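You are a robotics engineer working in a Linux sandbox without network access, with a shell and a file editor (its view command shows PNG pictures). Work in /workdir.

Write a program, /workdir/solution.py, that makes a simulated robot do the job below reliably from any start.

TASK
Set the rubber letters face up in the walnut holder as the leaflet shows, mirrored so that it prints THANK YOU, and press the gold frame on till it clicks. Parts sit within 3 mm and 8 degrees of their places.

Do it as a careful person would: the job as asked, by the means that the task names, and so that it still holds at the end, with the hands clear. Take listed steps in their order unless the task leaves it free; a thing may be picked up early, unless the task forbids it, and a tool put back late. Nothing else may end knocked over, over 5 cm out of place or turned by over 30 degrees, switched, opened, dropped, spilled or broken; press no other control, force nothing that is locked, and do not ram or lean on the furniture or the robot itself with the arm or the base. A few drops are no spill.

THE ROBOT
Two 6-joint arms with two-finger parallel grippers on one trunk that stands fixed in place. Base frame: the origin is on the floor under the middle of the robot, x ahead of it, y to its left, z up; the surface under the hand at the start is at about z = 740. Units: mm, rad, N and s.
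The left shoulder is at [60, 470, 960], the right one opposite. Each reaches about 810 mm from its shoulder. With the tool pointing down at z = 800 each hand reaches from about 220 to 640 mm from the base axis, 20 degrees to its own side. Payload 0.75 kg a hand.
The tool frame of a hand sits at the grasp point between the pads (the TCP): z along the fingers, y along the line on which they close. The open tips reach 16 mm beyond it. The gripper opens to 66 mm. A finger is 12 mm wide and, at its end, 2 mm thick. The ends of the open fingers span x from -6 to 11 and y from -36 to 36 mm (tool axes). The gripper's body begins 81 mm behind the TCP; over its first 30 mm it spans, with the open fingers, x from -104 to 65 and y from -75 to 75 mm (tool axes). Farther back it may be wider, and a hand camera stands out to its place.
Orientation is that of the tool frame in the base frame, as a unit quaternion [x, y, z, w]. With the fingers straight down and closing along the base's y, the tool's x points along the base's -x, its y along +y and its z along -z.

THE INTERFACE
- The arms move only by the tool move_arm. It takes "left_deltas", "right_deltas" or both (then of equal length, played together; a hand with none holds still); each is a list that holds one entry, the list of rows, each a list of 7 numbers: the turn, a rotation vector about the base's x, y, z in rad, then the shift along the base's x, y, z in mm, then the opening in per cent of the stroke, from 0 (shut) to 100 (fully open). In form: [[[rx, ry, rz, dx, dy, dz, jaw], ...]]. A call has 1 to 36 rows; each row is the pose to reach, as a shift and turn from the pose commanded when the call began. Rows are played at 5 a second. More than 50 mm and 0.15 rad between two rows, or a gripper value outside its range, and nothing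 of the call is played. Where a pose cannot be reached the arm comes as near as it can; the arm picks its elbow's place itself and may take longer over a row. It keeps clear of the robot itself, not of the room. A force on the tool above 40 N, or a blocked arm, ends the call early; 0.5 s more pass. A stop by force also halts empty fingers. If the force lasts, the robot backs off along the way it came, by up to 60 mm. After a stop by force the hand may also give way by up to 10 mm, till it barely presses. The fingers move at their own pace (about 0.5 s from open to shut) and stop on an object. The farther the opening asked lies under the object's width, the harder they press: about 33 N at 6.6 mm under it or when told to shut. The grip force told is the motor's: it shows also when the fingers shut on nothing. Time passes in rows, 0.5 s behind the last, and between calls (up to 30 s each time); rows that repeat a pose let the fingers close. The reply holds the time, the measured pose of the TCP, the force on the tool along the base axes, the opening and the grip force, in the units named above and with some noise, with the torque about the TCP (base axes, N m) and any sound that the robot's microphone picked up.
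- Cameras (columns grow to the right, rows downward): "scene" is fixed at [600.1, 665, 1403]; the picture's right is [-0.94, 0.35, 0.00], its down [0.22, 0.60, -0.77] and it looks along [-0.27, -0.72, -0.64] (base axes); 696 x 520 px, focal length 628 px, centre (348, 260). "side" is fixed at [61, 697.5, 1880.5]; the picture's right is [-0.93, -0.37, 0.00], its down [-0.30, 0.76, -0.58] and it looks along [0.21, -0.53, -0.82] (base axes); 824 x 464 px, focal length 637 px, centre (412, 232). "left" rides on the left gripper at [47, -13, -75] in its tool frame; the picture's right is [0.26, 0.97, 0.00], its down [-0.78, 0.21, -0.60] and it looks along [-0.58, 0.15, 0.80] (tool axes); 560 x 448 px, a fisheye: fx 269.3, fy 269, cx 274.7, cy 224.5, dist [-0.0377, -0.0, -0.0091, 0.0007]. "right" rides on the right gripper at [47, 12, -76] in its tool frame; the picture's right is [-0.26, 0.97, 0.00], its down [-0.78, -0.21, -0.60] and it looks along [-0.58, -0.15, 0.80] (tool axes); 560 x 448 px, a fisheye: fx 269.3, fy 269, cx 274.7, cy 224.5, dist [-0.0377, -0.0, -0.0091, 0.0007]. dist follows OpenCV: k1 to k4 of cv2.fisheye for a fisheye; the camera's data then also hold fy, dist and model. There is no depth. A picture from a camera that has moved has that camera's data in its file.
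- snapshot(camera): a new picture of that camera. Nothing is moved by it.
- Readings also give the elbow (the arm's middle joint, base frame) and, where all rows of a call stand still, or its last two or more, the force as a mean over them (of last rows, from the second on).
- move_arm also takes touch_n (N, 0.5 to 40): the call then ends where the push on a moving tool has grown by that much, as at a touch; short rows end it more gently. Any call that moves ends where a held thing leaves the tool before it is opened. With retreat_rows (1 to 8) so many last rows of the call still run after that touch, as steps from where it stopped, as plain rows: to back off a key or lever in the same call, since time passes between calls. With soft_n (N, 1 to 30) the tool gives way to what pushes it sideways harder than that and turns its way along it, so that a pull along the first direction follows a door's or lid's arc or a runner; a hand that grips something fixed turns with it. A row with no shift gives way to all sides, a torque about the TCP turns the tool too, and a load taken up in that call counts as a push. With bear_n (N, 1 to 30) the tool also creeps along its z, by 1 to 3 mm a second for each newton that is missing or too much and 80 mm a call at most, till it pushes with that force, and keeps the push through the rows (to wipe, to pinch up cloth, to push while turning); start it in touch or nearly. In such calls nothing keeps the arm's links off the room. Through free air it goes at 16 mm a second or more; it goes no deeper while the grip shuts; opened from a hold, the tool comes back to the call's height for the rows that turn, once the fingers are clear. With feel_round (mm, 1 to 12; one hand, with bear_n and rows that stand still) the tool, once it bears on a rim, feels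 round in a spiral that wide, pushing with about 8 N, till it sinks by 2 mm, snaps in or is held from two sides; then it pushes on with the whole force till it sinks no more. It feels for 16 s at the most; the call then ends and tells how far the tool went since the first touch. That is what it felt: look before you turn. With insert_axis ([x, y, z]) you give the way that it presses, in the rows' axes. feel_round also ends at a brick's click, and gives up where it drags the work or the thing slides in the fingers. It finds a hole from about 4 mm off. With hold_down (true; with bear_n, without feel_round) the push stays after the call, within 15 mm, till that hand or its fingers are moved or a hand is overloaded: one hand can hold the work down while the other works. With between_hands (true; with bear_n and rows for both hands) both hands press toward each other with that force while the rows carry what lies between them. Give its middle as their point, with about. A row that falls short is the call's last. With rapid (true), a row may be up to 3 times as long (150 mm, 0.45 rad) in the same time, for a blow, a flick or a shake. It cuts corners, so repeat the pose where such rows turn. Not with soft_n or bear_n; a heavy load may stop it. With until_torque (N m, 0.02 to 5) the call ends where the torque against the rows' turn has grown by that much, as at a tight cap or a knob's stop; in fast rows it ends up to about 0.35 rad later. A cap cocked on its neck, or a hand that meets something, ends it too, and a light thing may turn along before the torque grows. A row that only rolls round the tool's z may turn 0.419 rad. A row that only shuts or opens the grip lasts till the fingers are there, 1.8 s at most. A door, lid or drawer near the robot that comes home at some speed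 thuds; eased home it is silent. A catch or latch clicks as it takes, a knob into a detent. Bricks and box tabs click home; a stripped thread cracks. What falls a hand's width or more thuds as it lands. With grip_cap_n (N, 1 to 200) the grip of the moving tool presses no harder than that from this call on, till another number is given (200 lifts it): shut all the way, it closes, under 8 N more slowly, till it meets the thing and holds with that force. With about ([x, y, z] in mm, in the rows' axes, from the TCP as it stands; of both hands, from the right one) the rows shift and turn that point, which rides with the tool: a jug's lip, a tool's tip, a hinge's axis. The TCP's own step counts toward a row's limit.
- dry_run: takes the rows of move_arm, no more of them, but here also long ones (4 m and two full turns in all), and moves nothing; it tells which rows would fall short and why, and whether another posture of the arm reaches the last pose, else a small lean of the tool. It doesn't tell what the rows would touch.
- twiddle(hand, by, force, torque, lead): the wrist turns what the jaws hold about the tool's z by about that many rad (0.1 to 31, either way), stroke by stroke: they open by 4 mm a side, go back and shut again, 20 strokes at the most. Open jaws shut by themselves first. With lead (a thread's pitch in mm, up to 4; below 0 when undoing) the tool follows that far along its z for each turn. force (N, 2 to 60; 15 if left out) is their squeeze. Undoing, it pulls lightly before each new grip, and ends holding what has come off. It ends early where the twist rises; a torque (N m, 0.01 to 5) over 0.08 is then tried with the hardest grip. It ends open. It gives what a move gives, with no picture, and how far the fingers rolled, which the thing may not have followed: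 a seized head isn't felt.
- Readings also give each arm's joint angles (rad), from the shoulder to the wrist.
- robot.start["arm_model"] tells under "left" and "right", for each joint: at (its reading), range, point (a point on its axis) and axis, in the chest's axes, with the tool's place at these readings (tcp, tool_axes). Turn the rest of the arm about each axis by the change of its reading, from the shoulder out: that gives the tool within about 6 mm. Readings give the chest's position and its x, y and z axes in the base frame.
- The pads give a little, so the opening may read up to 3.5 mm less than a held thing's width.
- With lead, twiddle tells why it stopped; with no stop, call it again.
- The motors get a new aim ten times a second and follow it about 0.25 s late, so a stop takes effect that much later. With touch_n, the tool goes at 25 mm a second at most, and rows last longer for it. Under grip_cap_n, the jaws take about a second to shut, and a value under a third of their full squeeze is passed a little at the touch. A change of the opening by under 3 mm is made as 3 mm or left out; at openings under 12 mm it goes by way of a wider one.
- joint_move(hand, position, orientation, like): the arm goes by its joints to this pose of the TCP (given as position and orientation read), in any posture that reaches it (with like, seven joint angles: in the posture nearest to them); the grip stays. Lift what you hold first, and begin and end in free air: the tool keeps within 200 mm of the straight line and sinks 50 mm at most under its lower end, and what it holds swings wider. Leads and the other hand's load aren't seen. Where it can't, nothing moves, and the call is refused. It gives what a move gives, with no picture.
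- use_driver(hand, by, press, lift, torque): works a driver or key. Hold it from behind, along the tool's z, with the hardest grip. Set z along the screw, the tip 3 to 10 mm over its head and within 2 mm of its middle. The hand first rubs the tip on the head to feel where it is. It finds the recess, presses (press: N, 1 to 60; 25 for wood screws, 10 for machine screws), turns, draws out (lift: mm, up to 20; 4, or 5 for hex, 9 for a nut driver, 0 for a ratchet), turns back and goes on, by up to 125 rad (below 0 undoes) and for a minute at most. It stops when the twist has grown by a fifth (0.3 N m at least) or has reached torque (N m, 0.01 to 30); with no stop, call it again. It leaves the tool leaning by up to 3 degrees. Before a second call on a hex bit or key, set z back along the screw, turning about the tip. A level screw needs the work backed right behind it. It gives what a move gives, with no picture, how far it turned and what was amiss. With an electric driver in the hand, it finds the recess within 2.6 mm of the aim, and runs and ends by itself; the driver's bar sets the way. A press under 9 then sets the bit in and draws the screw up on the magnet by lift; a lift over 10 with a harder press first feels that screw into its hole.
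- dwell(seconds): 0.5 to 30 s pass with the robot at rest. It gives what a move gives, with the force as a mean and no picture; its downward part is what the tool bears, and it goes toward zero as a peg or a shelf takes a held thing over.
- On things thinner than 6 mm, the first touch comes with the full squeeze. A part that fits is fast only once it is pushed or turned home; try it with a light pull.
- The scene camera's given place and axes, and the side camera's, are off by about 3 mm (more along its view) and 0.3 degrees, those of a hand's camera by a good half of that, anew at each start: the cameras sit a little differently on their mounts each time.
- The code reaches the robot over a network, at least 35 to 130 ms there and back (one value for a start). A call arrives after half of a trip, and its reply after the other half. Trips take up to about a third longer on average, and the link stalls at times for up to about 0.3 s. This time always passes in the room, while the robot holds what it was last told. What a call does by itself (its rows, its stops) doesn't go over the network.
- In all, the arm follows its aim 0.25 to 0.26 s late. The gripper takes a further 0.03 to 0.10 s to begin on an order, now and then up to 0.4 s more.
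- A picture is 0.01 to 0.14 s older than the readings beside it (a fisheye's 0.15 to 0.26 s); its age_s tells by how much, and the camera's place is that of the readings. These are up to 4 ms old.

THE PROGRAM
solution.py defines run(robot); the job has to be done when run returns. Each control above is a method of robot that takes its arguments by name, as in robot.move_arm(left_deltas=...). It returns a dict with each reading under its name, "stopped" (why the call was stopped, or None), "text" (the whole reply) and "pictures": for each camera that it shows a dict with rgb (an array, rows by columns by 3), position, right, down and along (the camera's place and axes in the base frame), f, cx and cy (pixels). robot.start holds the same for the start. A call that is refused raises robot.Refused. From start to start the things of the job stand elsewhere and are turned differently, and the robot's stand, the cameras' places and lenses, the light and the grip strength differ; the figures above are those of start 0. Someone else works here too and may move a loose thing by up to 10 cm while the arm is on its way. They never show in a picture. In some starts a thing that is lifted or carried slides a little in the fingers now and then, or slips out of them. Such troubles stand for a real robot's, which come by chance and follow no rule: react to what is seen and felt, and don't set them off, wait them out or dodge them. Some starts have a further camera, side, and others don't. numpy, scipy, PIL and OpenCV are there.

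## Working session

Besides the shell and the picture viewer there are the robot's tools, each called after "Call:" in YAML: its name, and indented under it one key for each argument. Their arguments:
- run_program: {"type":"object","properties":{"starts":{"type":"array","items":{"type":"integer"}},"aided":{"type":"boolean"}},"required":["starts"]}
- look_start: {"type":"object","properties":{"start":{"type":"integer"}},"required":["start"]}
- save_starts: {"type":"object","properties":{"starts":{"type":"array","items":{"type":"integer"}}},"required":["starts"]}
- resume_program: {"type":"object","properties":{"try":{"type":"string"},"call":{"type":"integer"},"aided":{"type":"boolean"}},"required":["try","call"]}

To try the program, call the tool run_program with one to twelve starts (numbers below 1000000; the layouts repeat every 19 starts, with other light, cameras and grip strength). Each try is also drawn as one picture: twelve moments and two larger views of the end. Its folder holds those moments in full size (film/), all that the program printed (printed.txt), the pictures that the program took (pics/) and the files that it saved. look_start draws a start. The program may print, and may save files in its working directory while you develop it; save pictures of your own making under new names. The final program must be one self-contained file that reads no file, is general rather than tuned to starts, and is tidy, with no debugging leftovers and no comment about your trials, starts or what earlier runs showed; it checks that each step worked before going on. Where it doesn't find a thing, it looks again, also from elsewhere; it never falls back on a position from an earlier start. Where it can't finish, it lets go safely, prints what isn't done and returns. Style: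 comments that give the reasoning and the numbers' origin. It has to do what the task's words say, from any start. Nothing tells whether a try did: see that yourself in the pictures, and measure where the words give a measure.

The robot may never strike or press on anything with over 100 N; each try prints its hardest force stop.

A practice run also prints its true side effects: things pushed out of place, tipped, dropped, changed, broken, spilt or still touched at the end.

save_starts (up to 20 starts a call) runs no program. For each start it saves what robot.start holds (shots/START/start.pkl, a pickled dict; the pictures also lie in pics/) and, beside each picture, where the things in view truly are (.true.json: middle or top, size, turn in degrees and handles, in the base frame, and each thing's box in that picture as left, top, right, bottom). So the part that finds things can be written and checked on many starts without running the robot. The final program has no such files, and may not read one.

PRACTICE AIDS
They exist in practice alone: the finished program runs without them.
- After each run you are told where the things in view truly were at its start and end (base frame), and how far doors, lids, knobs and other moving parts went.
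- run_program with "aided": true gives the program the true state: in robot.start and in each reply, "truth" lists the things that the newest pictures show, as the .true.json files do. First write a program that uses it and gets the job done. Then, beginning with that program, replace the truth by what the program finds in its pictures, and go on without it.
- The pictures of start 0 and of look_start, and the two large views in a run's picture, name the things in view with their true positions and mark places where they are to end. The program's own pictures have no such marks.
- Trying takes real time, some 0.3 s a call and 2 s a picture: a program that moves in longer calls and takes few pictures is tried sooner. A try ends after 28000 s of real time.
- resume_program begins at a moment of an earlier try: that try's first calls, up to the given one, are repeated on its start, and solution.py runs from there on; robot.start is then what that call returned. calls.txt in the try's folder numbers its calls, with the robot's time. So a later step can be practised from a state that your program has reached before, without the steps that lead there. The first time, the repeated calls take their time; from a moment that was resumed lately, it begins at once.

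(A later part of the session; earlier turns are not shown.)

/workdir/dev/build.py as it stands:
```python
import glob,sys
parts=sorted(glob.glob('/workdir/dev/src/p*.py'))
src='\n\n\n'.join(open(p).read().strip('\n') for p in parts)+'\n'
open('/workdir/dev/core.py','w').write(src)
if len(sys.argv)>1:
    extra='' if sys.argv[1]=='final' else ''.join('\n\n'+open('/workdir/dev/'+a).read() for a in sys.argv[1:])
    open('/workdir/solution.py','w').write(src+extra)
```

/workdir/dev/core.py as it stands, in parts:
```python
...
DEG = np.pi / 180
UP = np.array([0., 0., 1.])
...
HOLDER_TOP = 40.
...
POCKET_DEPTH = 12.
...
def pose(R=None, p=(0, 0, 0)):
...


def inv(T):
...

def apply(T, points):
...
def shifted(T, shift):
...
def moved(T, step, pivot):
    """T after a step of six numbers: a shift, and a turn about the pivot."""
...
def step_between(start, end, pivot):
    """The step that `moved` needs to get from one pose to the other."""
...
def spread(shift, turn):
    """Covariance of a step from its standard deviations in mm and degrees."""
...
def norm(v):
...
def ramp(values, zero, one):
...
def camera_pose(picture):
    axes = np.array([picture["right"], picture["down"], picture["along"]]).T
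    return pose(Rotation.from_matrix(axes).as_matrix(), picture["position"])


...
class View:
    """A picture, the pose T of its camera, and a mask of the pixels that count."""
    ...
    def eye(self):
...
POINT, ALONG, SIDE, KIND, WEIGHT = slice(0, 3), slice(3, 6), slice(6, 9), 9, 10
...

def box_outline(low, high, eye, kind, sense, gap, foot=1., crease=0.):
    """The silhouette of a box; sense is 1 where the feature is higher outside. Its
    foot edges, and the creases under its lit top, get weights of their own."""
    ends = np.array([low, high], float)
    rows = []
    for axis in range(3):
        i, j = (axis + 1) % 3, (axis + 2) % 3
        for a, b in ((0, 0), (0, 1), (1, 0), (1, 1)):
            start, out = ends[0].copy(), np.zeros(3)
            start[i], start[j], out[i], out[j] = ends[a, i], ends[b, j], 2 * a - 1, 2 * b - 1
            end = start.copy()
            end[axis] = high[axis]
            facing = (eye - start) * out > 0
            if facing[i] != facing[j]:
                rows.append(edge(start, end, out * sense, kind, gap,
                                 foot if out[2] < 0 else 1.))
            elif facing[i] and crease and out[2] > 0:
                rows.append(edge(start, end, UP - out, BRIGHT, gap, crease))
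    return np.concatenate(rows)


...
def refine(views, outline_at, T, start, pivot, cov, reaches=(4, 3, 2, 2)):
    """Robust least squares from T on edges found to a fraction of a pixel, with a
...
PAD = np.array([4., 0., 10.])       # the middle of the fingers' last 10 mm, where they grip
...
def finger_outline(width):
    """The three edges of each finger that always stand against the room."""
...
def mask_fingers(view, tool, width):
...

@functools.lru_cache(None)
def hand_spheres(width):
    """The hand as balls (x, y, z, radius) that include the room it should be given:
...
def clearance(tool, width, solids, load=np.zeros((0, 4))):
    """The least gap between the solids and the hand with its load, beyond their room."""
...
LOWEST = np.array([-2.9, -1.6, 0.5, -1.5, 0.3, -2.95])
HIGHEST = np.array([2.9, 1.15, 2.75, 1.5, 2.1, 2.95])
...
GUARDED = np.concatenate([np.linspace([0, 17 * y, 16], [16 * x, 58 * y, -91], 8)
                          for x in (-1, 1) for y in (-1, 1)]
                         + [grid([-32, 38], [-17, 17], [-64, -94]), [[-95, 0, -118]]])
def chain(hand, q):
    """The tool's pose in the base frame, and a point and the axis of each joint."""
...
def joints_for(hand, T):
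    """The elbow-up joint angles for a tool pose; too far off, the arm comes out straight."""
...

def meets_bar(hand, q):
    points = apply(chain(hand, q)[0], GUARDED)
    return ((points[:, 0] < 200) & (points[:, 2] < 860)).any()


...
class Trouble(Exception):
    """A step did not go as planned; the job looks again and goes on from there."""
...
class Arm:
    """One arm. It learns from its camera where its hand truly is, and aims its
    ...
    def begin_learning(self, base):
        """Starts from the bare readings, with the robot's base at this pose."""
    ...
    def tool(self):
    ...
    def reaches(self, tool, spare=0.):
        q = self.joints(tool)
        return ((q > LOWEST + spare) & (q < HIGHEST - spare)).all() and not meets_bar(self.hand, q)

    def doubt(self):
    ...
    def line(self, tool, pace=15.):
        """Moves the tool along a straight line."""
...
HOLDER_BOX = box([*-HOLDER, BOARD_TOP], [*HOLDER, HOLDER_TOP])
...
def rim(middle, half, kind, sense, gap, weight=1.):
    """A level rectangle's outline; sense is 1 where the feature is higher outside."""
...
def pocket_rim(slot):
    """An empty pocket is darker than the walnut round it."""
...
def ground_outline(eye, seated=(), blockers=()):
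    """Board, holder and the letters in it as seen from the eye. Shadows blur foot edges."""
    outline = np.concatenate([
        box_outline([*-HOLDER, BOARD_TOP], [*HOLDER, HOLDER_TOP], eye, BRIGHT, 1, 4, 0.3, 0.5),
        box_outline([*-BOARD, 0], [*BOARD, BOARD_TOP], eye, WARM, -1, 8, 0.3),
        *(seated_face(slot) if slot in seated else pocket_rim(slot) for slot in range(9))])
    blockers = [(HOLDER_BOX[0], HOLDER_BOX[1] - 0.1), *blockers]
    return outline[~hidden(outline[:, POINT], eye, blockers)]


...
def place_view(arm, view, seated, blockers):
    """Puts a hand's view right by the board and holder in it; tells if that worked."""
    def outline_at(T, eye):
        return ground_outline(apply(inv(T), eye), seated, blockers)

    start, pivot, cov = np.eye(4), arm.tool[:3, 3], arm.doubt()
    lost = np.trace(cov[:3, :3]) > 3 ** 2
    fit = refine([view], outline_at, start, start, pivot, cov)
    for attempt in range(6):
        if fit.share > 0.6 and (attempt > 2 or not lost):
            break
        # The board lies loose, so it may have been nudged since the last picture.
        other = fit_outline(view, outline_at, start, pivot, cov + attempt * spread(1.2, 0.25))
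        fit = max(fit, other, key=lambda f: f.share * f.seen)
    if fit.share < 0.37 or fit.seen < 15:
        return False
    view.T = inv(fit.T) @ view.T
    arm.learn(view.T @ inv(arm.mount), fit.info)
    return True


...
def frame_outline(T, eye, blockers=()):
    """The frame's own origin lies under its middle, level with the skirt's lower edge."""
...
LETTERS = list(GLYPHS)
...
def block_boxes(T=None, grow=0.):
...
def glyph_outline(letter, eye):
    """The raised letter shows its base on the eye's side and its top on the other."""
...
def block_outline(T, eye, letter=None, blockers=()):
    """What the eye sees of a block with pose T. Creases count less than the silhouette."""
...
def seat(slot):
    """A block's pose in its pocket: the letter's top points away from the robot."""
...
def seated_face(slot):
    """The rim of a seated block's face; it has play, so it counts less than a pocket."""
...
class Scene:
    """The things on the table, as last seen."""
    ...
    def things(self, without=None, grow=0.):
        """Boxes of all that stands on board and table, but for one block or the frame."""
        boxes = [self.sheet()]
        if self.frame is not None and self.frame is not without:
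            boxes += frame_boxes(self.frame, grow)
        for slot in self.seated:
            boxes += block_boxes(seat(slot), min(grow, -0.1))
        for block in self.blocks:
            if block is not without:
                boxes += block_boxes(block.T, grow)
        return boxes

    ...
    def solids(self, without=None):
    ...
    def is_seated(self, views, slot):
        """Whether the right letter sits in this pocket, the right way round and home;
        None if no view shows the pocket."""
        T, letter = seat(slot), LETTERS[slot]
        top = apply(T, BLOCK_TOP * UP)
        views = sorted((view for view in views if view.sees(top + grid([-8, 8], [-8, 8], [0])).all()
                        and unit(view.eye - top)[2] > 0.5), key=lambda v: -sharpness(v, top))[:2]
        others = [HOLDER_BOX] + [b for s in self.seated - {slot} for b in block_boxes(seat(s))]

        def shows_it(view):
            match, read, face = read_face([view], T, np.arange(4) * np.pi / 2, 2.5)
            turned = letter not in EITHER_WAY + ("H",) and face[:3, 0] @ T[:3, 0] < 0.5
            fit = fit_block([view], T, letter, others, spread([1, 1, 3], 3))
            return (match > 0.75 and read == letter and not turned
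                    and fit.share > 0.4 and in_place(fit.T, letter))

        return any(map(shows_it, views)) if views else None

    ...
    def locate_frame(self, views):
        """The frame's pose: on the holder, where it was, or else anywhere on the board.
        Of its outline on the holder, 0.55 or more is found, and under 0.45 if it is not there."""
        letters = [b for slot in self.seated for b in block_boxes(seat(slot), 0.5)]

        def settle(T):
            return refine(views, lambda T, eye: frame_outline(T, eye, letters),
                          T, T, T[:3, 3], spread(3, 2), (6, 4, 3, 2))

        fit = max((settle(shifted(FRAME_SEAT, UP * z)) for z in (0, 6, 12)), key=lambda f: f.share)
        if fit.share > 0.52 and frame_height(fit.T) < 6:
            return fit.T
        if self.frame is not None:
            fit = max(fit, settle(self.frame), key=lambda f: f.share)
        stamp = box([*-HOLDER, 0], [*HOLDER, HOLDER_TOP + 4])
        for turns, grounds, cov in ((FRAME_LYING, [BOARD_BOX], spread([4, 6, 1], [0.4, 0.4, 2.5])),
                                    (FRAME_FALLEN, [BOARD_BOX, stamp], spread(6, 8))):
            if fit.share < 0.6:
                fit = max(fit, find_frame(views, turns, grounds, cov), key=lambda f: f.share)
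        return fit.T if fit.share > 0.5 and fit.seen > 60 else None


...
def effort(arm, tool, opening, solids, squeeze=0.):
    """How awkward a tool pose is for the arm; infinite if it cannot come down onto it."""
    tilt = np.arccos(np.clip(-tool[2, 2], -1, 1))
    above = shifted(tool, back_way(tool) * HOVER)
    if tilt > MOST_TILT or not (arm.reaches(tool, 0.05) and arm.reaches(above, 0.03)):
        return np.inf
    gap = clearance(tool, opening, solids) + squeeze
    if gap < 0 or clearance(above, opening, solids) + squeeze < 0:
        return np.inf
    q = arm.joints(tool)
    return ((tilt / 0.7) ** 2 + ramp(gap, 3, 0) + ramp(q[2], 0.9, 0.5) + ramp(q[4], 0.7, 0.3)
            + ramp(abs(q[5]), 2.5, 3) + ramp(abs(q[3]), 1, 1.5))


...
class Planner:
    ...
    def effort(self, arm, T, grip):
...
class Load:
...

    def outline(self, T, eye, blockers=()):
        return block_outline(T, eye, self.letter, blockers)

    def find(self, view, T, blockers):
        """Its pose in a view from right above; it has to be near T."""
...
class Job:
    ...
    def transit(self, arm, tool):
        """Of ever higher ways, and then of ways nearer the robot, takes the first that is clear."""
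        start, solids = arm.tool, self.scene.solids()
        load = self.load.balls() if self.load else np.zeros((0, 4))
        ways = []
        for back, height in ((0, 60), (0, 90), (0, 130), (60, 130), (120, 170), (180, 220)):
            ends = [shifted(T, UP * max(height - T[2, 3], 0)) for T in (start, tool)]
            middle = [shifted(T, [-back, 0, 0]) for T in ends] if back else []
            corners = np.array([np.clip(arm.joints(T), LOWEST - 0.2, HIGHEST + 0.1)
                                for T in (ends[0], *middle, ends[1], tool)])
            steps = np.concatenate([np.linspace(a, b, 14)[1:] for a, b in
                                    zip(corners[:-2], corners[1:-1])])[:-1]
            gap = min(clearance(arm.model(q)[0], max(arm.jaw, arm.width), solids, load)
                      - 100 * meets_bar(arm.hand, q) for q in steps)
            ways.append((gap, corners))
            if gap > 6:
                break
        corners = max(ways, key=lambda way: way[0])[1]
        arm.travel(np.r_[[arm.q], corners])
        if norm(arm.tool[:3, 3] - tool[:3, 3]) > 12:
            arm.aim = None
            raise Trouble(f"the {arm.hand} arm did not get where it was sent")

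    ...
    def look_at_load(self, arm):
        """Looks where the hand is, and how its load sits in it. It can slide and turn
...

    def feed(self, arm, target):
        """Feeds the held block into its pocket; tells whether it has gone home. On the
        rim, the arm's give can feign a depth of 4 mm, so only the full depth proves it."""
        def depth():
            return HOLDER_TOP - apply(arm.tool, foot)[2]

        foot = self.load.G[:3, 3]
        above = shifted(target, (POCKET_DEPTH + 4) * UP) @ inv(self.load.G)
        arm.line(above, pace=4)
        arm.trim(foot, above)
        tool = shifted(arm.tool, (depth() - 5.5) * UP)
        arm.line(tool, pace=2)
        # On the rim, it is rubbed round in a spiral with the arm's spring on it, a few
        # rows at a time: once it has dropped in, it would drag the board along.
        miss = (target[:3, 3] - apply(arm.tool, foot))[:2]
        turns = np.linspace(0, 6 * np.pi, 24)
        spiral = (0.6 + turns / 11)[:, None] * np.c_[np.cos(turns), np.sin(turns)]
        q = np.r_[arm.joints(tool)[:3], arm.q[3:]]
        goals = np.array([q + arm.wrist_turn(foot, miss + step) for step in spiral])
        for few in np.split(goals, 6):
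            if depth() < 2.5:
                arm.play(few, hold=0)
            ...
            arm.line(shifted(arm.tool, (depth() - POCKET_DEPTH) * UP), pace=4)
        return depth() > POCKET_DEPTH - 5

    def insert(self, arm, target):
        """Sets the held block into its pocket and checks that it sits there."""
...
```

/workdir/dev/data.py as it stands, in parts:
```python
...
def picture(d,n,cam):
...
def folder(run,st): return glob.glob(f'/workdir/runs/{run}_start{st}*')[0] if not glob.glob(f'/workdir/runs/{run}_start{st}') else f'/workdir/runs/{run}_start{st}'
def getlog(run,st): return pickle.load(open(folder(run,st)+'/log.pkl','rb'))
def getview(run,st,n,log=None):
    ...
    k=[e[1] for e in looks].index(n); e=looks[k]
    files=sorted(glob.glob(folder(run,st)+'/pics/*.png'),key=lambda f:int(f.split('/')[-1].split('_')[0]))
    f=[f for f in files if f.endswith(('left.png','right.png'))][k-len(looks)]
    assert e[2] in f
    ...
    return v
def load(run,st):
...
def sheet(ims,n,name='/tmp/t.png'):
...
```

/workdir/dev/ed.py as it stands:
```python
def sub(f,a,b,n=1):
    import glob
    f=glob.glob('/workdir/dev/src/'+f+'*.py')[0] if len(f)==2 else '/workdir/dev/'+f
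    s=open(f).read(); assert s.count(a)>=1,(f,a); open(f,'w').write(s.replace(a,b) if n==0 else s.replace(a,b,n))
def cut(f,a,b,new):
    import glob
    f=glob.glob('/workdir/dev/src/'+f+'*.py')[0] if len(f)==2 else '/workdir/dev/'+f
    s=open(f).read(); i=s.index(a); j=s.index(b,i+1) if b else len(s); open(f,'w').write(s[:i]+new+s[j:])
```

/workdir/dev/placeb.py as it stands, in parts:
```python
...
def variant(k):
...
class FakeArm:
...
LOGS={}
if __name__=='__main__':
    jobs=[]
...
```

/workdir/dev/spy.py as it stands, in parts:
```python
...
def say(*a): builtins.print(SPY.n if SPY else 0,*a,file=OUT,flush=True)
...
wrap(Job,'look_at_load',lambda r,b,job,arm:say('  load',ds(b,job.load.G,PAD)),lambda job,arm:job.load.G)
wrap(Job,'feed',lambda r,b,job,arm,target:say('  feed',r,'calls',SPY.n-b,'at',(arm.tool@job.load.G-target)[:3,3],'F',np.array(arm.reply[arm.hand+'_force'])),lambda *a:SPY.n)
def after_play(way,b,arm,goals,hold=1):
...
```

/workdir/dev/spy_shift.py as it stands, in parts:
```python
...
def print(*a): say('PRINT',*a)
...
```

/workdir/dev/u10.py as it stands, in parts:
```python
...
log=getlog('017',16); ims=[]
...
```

```bash
cd /workdir/dev && cat > replay.py <<'EOF'
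"""Replays one arm's learning from the pictures of an unlogged try (needs a logged try of the same start)."""
from data import *
import core
def files(d): return sorted(glob.glob(d+'/pics/*.png'),key=lambda f:int(f.split('/')[-1].split('_')[0]))
def num(f): return int(f.split('/')[-1].split('_')[0])
def replay(run,logged,st,hand,seated_at,board,verbose=True):
    d=folder(run,st); L=[e for e in getlog(logged,st) if e[0]=='look']; F=[f for f in files(folder(logged,st)) if f.endswith(('left.png','right.png'))][-len(L):]
    e,f=[(e,f) for e,f in zip(L,F) if e[2]==hand][0]
    given=inv(chain(hand,e[7])[0])@camera_pose(picture(folder(logged,st),num(f),hand))
    arm=Arm.__new__(Arm); arm.hand=hand; arm.begin_learning(inv(board)); arm.mount=inv(e[4])@e[3]
    out=[]
    for k,f in enumerate(files(d)):
        if not f.endswith(hand+'.png') or num(f)<5: continue
        p=picture(d,num(f),hand); arm.q=joints_for(hand,camera_pose(p)@inv(given))
        v=View(p,arm.mount); arm.width=max((17,23,27,32,38,49.5,64,66),key=lambda w:refine([v],lambda T,eye:finger_outline(w),np.eye(4),np.eye(4),v.eye,spread(.3,.05),(3,2)).share)
        v=View(p,arm.tool@arm.mount); mask_fingers(v,arm.tool,arm.width)
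        sc=Scene(); sc.seated=seated_at(k); sc.frame=pose(p=[85,0,10]); sc.leaflet=L[-1][12]
        before=arm.tool; last=[]
        old=arm.learn; ok=place_view(arm,v,sc.seated,sc.things(grow=1.5))
        f_=refine([v],lambda T,eye:ground_outline(eye,sc.seated,sc.things(grow=1.5)),np.eye(4),np.eye(4),arm.tool[:3,3],spread(.1,.02),(2,))
        if verbose: print(k,num(f),'w%d'%arm.width,'ok' if ok else 'NO','share %.2f seen %3.0f'%(f_.share,f_.seen),'moved %.1f'%norm(step_between(before,arm.tool,apply(before,PAD))[:3]),'rest',arm.rest*[1,1,1,57,57,57])
        out.append((k,ok,v))
    return out
if __name__=='__main__':
    order={26:0,31:1,35:2,39:3,47:6,51:7,55:8,74:5,81:4}
    replay('029','030',217,'left',lambda k:{s for j,s in order.items() if j<=k},pose(p=[470,-115,740]))
EOF
python3 replay.py
```

```text
8 5 w66 ok share 0.75 seen  84 moved 10.2 rest [-0.31 -0.47  0.05  0.08 -0.05  0.04]
10 12 w66 ok share 0.64 seen 209 moved 3.6 rest [ 0.07 -0.14 -0.15  0.11  0.08  0.04]
11 15 w66 ok share 0.70 seen 238 moved 0.9 rest [ 0.19 -0.42  0.01 -0.06 -0.03  0.09]
12 17 w66 ok share 0.64 seen 178 moved 0.9 rest [-0.06 -0.07 -0.5  -0.05 -0.06  0.07]
13 20 w66 ok share 0.59 seen 208 moved 2.1 rest [ 0.92  0.33 -0.09  0.05  0.15  0.11]
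14 23 w66 ok share 0.74 seen 152 moved 0.2 rest [ 0.3   0.13 -0.07  0.06  0.04 -0.09]
40 142 w38 ok share 0.60 seen  74 moved 3.6 rest [-1.7   0.12 -0.9   0.08 -0.38 -0.14]
41 149 w17 ok share 0.58 seen  92 moved 2.6 rest [ 0.38  0.09  0.24 -0.13  0.09 -0.27]
42 153 w38 ok share 0.62 seen  82 moved 0.3 rest [ 0.39  0.23  0.02 -0.12  0.16 -0.2 ]
52 204 w38 ok share 0.63 seen  71 moved 0.5 rest [ 0.54  0.02  0.12 -0.09  0.15 -0.01]
53 211 w17 ok share 0.61 seen 144 moved 1.0 rest [ 1.17 -0.09 -0.   -0.02  0.44  0.15]
54 213 w17 ok share 0.60 seen 134 moved 0.3 rest [ 0.77 -0.22 -0.14  0.02  0.4   0.14]
55 222 w32 ok share 0.68 seen 147 moved 0.3 rest [ 0.6  -0.11 -0.42  0.06  0.35  0.15]
59 236 w66 ok share 0.57 seen  16 moved 1.3 rest [0.92 0.57 0.42 0.05 0.22 0.01]
60 238 w66 ok share 0.80 seen  37 moved 0.7 rest [ 0.9  -0.1   0.15  0.02  0.24  0.  ]
61 242 w66 ok share 0.49 seen  89 moved 3.0 rest [ 0.58  2.2  -0.54  0.04  0.14 -0.12]
65 260 w66 ok share 0.49 seen  80 moved 2.7 rest [-1.72  1.23 -0.34 -0.42 -0.46 -0.17]
66 262 w66 ok share 0.54 seen  92 moved 4.5 rest [-3.46  1.67 -4.29  0.29 -0.25 -0.09]
67 264 w66 ok share 0.58 seen 123 moved 5.5 rest [ 0.13  1.53 -0.11 -0.15 -0.06 -0.16]
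68 268 w38 ok share 0.67 seen  37 moved 1.1 rest [ 0.22  0.34 -0.06 -0.1  -0.09 -0.14]
69 273 w17 ok share 0.53 seen 132 moved 1.2 rest [ 0.02  0.44  0.85 -0.05 -0.03  0.05]
70 277 w38 ok share 0.50 seen 118 moved 0.2 rest [-0.1   0.63  0.65 -0.07  0.01 -0.01]
75 303 w38 ok share 0.56 seen 143 moved 1.5 rest [ 0.75 -0.29  0.13 -0.03  0.28  0.13]
76 310 w27 ok share 0.58 seen  72 moved 2.5 rest [-1.6   0.24  0.4  -0.13  0.12  0.29]
77 314 w38 ok share 0.60 seen  76 moved 1.2 rest [-1.72 -0.74  0.74 -0.12 -0.09  0.09]
83 339 w66 ok share 0.46 seen 161 moved 2.6 rest [ 0.82 -0.45  0.6  -0.01  0.18 -0.03]
84 342 w66 NO share 0.18 seen  10 moved 0.0 rest [ 0.82 -0.45  0.6  -0.01  0.18 -0.03]
85 344 w66 NO share 0.13 seen  12 moved 0.0 rest [ 0.82 -0.45  0.6  -0.01  0.18 -0.03]
86 346 w66 ok share 0.77 seen  23 moved 0.2 rest [ 0.58 -0.19  0.51  0.01  0.19 -0.07]
87 350 w66 ok share 0.45 seen 209 moved 1.3 rest [ 1.41  0.1  -0.19  0.03  0.09 -0.09]
90 358 w66 ok share 0.49 seen 131 moved 2.2 rest [0.08 0.73 1.43 0.03 0.29 0.02]
91 360 w66 ok share 0.51 seen 100 moved 3.3 rest [ 0.48 -0.97 -1.16 -0.02 -0.08  0.18]
92 362 w66 ok share 0.63 seen  47 moved 1.3 rest [ 0.07 -0.61  0.01  0.    0.14  0.12]
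93 364 w66 ok share 0.51 seen 148 moved 0.9 rest [ 0.47 -0.55  0.71  0.05  0.03 -0.11]
114 420 w66 ok share 0.47 seen 175 moved 1.1 rest [0.98 0.37 0.67 0.06 0.26 0.06]
117 428 w66 ok share 0.49 seen 134 moved 2.1 rest [ 0.97  0.71 -1.33 -0.07 -0.13 -0.09]
118 430 w66 ok share 0.56 seen  45 moved 0.9 rest [ 1.1  -0.13 -1.27 -0.16 -0.18 -0.1 ]
119 432 w66 ok share 0.63 seen 135 moved 1.2 rest [ 0.75  0.44 -0.39  0.1   0.32  0.08]
120 434 w66 ok share 0.55 seen 112 moved 2.9 rest [-2.2  -0.09 -0.37  0.19 -0.51 -0.43]
121 439 w66 ok share 0.45 seen 185 moved 3.1 rest [0.73 0.3  0.5  0.08 0.17 0.09]
122 441 w66 ok share 0.47 seen 138 moved 1.8 rest [ 0.64  0.22 -1.2  -0.1  -0.11 -0.16]
123 443 w66 ok share 0.73 seen  48 moved 1.1 rest [-0.35 -0.   -1.02 -0.16 -0.12 -0.16]
124 445 w66 ok share 0.75 seen  45 moved 0.8 rest [-0.42  0.44 -0.33 -0.02 -0.02 -0.13]
125 447 w66 ok share 0.51 seen 151 moved 1.6 rest [ 0.39 -0.73  0.37  0.12  0.1  -0.03]
139 511 w66 ok share 0.49 seen 162 moved 1.3 rest [-0.94 -0.88  0.31  0.06 -0.26  0.07]
```

```bash
cd /workdir/dev && cat > seatb.py <<'EOF'
"""False alarms of is_seated in views placed from disturbed predictions."""
from placeb import *
import placeb
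def one(job):
    run,st,n=job; v=getview(run,st,n,LOGS[run,st]); T0=v.T.copy(); mount=inv(v.tool)@T0
    bl=v.scene.things(grow=1.5); out=[]
    for k in K:
        core.ground_outline=variant(k); rng=np.random.default_rng(n); r=[]
        for rep in range(4):
            S=moved(v.tool,(rep>0)*rng.normal(size=6)*np.r_[1.5,1.5,1.5,.25*DEG,.25*DEG,.25*DEG],v.tool[:3,3]); v.T=S@mount
            ok=core.place_view(FakeArm(S,mount,spread(.9,0.22)),v,v.scene.seated,bl)
            V=[v.scene.is_seated([v],s) for s in v.scene.seated] if ok else []
            r.append((ok,V.count(True),V.count(False)))
        out.append(r)
    return job,np.array(out)
LOGS={}
if __name__=='__main__':
    jobs=[]
    for d in sorted(glob.glob('/workdir/runs/*/log.pkl')):
        run,st=d.split('/')[-2].split('_start')
        if run not in ('017','023','024','026','030'): continue
        L=[e for e in getlog(run,st) if e[0]=='look' and len(e)>13]; LOGS[run,st]=L
        jobs+=[(run,st,e[1]) for e in L if len(e[10])>=6 and e[6] and e[8] is None and e[5]>60 and (e[11] is None or norm(e[11][:2,3])>40) and norm(e[3][:2,3])<170]
    jobs=jobs[::int(sys.argv[1])]; print(len(jobs))
    with multiprocessing.Pool(2) as p: R=p.map(one,jobs,2)
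    A=np.array([r[1] for r in R])
    for i,k in enumerate(K):
        for name,a in (('as logged',A[:,i,:1]),('disturbed',A[:,i,1:])):
            print('V',k,name,'unplaced',(a[...,0]==0).sum(),'letters ok/bad',a[...,1].sum(),a[...,2].sum(),'views with bad',(a[...,2]>0).sum(),'of',(a[...,1:].sum(-1)>0).sum())
    print([(r[0],r[1][:,:,2].tolist()) for r in R if r[1][:,0,2].any()][:12])
EOF
K="0 3" timeout 575 python3 seatb.py 2
```

```text
135
V 0 as logged unplaced 0 letters ok/bad 558 2 views with bad 2 of 118
V 0 disturbed unplaced 0 letters ok/bad 1658 20 views with bad 13 of 355
V 3 as logged unplaced 0 letters ok/bad 558 0 views with bad 0 of 119
V 3 disturbed unplaced 0 letters ok/bad 1673 1 views with bad 1 of 357
[(('017', '10', 210), [[1, 0, 2, 2], [0, 0, 0, 0]]), (('026', '204', 501), [[1, 1, 1, 1], [0, 0, 0, 1]])]
```

```bash
cd /workdir/dev && cat > /tmp/a.py <<'EOF'
import sys; sys.path.insert(0,'/workdir/dev')
from data import *
d='/workdir/runs/029_start212'; ims=[]
for n in (327,332,334,343,353,362,371,382):
    p=picture(d,n,'right'); im=p['rgb'][:,:,::-1][90:290,170:370]; im=cv2.resize(im,(400,400),interpolation=cv2.INTER_CUBIC); cv2.putText(im,str(n),(2,14),0,0.5,(0,0,255),1); ims.append(im); print(n,p['position'],p['along'])
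sheet(ims,4)
EOF
python3 /tmp/a.py; sed -n '290,350p' ../runs/029_start212/calls.txt | awk '{printf "%s:%s:%s ",$1,$2,substr($4,1,1)}'
```

```text
327 [289.7, -21.4, 889.2] [0.5488, 0.1519, -0.8221]
332 [433.3, 4.6, 914.0] [-0.1753, -0.5525, -0.8149]
334 [436.0, 5.4, 902.4] [-0.1742, -0.5532, -0.8146]
343 [434.1, 5.4, 903.1] [-0.1753, -0.5526, -0.8148]
353 [434.4, 7.1, 904.1] [-0.166, -0.5516, -0.8174]
362 [433.8, 7.3, 904.1] [-0.1624, -0.5561, -0.8151]
371 [434.1, 6.5, 904.2] [-0.1565, -0.5507, -0.8199]
382 [433.4, 7.0, 901.0] [-0.1607, -0.5582, -0.814]
290:616.8:m 291:616.9:s 292:618.8:m 293:618.9:s 294:620.7:m 295:621.5:m 296:622.3:m 297:623.1:m 298:624.7:m 299:626.1:m 300:627.5:m 301:628.7:m 302:628.8:s 303:630.5:m 304:631.3:m 305:632.1:m 306:632.9:m 307:634.3:m 308:635.7:m 309:637.1:m 310:638.3:m 311:638.4:s 312:640.3:m 313:641.1:m 314:641.9:m 315:642.6:m 316:644.4:m 317:646.0:m 318:647.4:m 319:648.4:m 320:648.5:s 321:650.3:m 322:651.2:m 323:652.0:m 324:652.8:m 325:654.0:m 326:655.4:m 327:656.8:m 328:658.0:m 329:658.0:s 330:660.0:m 331:660.8:m 332:661.6:m 333:662.4:m 334:663.8:m 335:665.2:m 336:666.6:m 337:668.0:m 338:669.0:m 339:669.0:s 340:670.9:m 341:671.7:m 342:673.3:m 343:674.6:m 344:676.2:m 345:677.6:m 346:677.7:s 347:679.4:m 348:679.5:s 349:685.5:m 350:689.5:m 
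```

View /tmp/t.png

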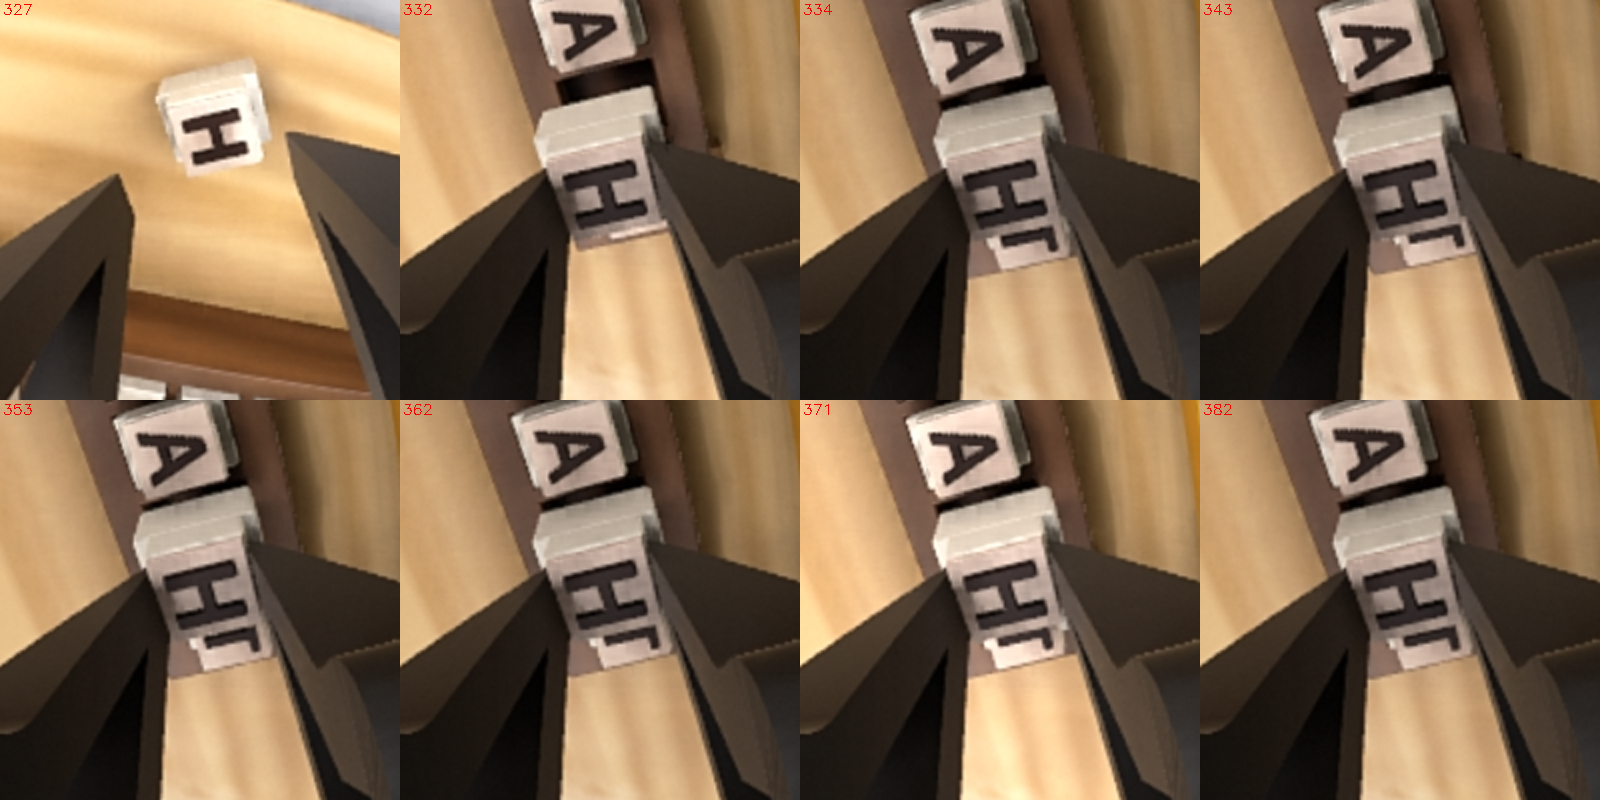

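```bash
cd /workdir/dev && cat > /tmp/e.py <<'EOF'
import sys; sys.path.insert(0,'/workdir/dev')
from ed import *
# (B) seated letters count with their whole outline
cut('p6','@functools.lru_cache(None)\ndef seated_face',None,'''def seated_outline(slot, eye):
    """A block in its pocket. It has play there, so it counts less than a pocket's rim."""
    T = seat(slot)
    outline = carried(block_outline(T, eye, LETTERS[slot])[::2], T)
    outline[:, WEIGHT] *= 0.35
    return outline


def seated_glyph(slot, eye):
    T = seat(slot)
    return carried(glyph_outline(LETTERS[slot], apply(inv(T), eye)), T)


def seated_boxes(slots, grow=0.):
    return [part for slot in slots for part in block_boxes(seat(slot), grow)]
''')
sub('p2','def box_outline(','''def carried(outline, T):
    """A thing's outline, carried to where the thing has the pose T."""
    return np.c_[apply(T, outline[:, POINT]), outline[:, ALONG] @ T[:3, :3].T,
                 outline[:, SIDE] @ T[:3, :3].T, outline[:, KIND:]]


def box_outline(''')
sub('p5','*(seated_face(slot) if slot in seated else pocket_rim(slot) for slot in range(9))])','*(seated_outline(slot, eye) if slot in seated else pocket_rim(slot) for slot in range(9))])')
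sub('p8','''        for slot in self.seated:
            boxes += block_boxes(seat(slot), min(grow, -0.1))
''','''        boxes += seated_boxes(self.seated, -0.1)    # so that they do not hide their own edges
''')
sub('p8','others = [HOLDER_BOX] + [b for s in self.seated - {slot} for b in block_boxes(seat(s))]','others = [HOLDER_BOX] + seated_boxes(self.seated - {slot})')
sub('p8','letters = [b for slot in self.seated for b in block_boxes(seat(slot), 0.5)]','letters = seated_boxes(self.seated, 0.5)')
# (A)
sub('pa','''    def outline(self, T, eye, blockers=()):
        return frame_outline(T, eye, blockers)
''','''    def outline(self, T, eye, blockers=()):
        """Once it is down, the letters stand in its window and hide much of the rim."""
        return frame_outline(T, eye, [*blockers, *seated_boxes(range(9), 1.)])
''')
# (E)
sub('pa','''        for attempt in range(6):
            if effort(arm, target @ inv(load.G), load.grip.width, self.scene.solids(), 4) == np.inf:
                raise Trouble(f"{load.letter} has turned too far in the fingers")
            arm.line(shifted(target, (POCKET_DEPTH + 9) * UP) @ inv(load.G), pace=6)
            self.look_at_load(arm)
            if self.feed(arm, target):
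                break
            arm.line(shifted(arm.tool, 16 * UP))
''','''        feigned = 0.
        for _ in range(6):
            tool = target @ inv(load.G)
            if not arm.reaches(tool) or clearance(tool, load.grip.width, self.scene.solids()) < -4:
                raise Trouble(f"{load.letter} has turned too far in the fingers")
            arm.line(shifted(tool, (POCKET_DEPTH + 9) * UP), pace=6)
            self.look_at_load(arm)
            depth = self.feed(arm, target, feigned)
            if depth > POCKET_DEPTH - 5:
                break
            feigned = np.clip(feigned + depth - 2, 0, 3)
            arm.line(shifted(arm.tool, 16 * UP))
''')
sub('pa','''    def feed(self, arm, target):
        """Feeds the held block into its pocket; tells whether it has gone home. On the
        rim, the arm's give can feign a depth of 4 mm, so only the full depth proves it."""
        def depth():
            return HOLDER_TOP - apply(arm.tool, foot)[2]
''','''    def feed(self, arm, target, feigned):
        """Feeds the held block into its pocket; tells how deep it got. On the rim, the
        arm's give can feign a depth of 4 mm, so only the full depth proves that it is
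        in. What a go that failed has shown to be feigned does not count in the next."""
        def depth():
            return HOLDER_TOP - feigned - apply(arm.tool, foot)[2]
''')
sub('pa','''        return depth() > POCKET_DEPTH - 5
''','''        return depth()
''')
# (D)
sub('p3','''def meets_bar(hand, q):
    points = apply(chain(hand, q)[0], GUARDED)
    return ((points[:, 0] < 200) & (points[:, 2] < 860)).any()
''','''def gap_to_bar(hand, q):
    points = apply(chain(hand, q)[0], GUARDED)
    return np.maximum(points[:, 0] - 200, points[:, 2] - 860).min()
''')
sub('p4','''        return ((q > LOWEST + spare) & (q < HIGHEST - spare)).all() and not meets_bar(self.hand, q)
''','''        in_range = ((q > LOWEST + spare) & (q < HIGHEST - spare)).all()
        return in_range and gap_to_bar(self.hand, q) > 0
''')
sub('pa','- 100 * meets_bar(arm.hand, q) for q in steps)','- 100 * (gap_to_bar(arm.hand, q) < 0) for q in steps)')
sub('p9','''            + ramp(abs(q[5]), 2.5, 3) + ramp(abs(q[3]), 1, 1.5))''','''            + ramp(abs(q[5]), 2.5, 3) + ramp(abs(q[3]), 1, 1.5)
            + 2 * ramp(gap_to_bar(arm.hand, q), 15, 0))''')
sub('spy.py',"lambda r,b,job,arm,target:say('  feed',r,","lambda r,b,job,arm,target,f:say('  feed','%.1f feigned %.1f'%(r,f),'ok' if r>7 else 'False',")
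EOF
python3 /tmp/e.py; grep -n "meets_bar\|seated_face" src/*.py; grep -n "things(" src/*.py | cut -c1-140; python3 build.py spy.py; python3 -c "import core"; awk 'length>100' src/*.py; grep -h "feed" ../runs/030_*/out.txt | awk '{print $3,$5}' | sort | uniq -c | tr '\n' ';'
```

```text
src/p8_scene.py:50:    def things(self, without=None, grow=0.):
src/p8_scene.py:62:        return [HOLDER_BOX] + self.things(without, 1.)
src/p8_scene.py:65:        return FIXTURES + self.things(without)
src/p8_scene.py:157:        return distances(point[None], self.things())[0] > 7
src/p9_plan.py:121:        room = distances(spots + 10 * UP, [HOLDER_BOX] + self.scene.things(self.block))
src/pa_job.py:145:        view.placed = place_view(arm, view, self.scene.seated, self.scene.things(grow=1.5) + held)
      1 True 3;      3 True 4;      4 True 5;     35 True 6;     10 True 7;      1 True 8;
```

```bash
cd /workdir/dev; python3 onholder.py 2>&1 | tail -5
```

```text
026 [88, 100, 96] true [  2. -46.  46.] 37 -90.0 | A [  2. -46.  46.] z[0.61 0.   0.79] 1.33 5s
026 [436, 440, 438] true [  2. -46.  46.] 37 -90.0 | A [  2. -45.  46.] z[0.62 0.02 0.78] 1.13 7s
026 [571, 582, 584] true [  2. -46.  46.] 37 -90.0 | A [  2. -47.  47.] z[ 0.61 -0.01  0.79] 1.21 7s
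026 [693, 695, 697] true [  2. -46.  46.] 37 -90.0 | A [  2. -46.  46.] z[0.62 0.02 0.79] 1.14 7s
026 [789, 791, 787] true [  2. -46.  46.] 37 -90.0 | A [  2. -45.  46.] z[0.62 0.   0.79] 1.14 7s
```

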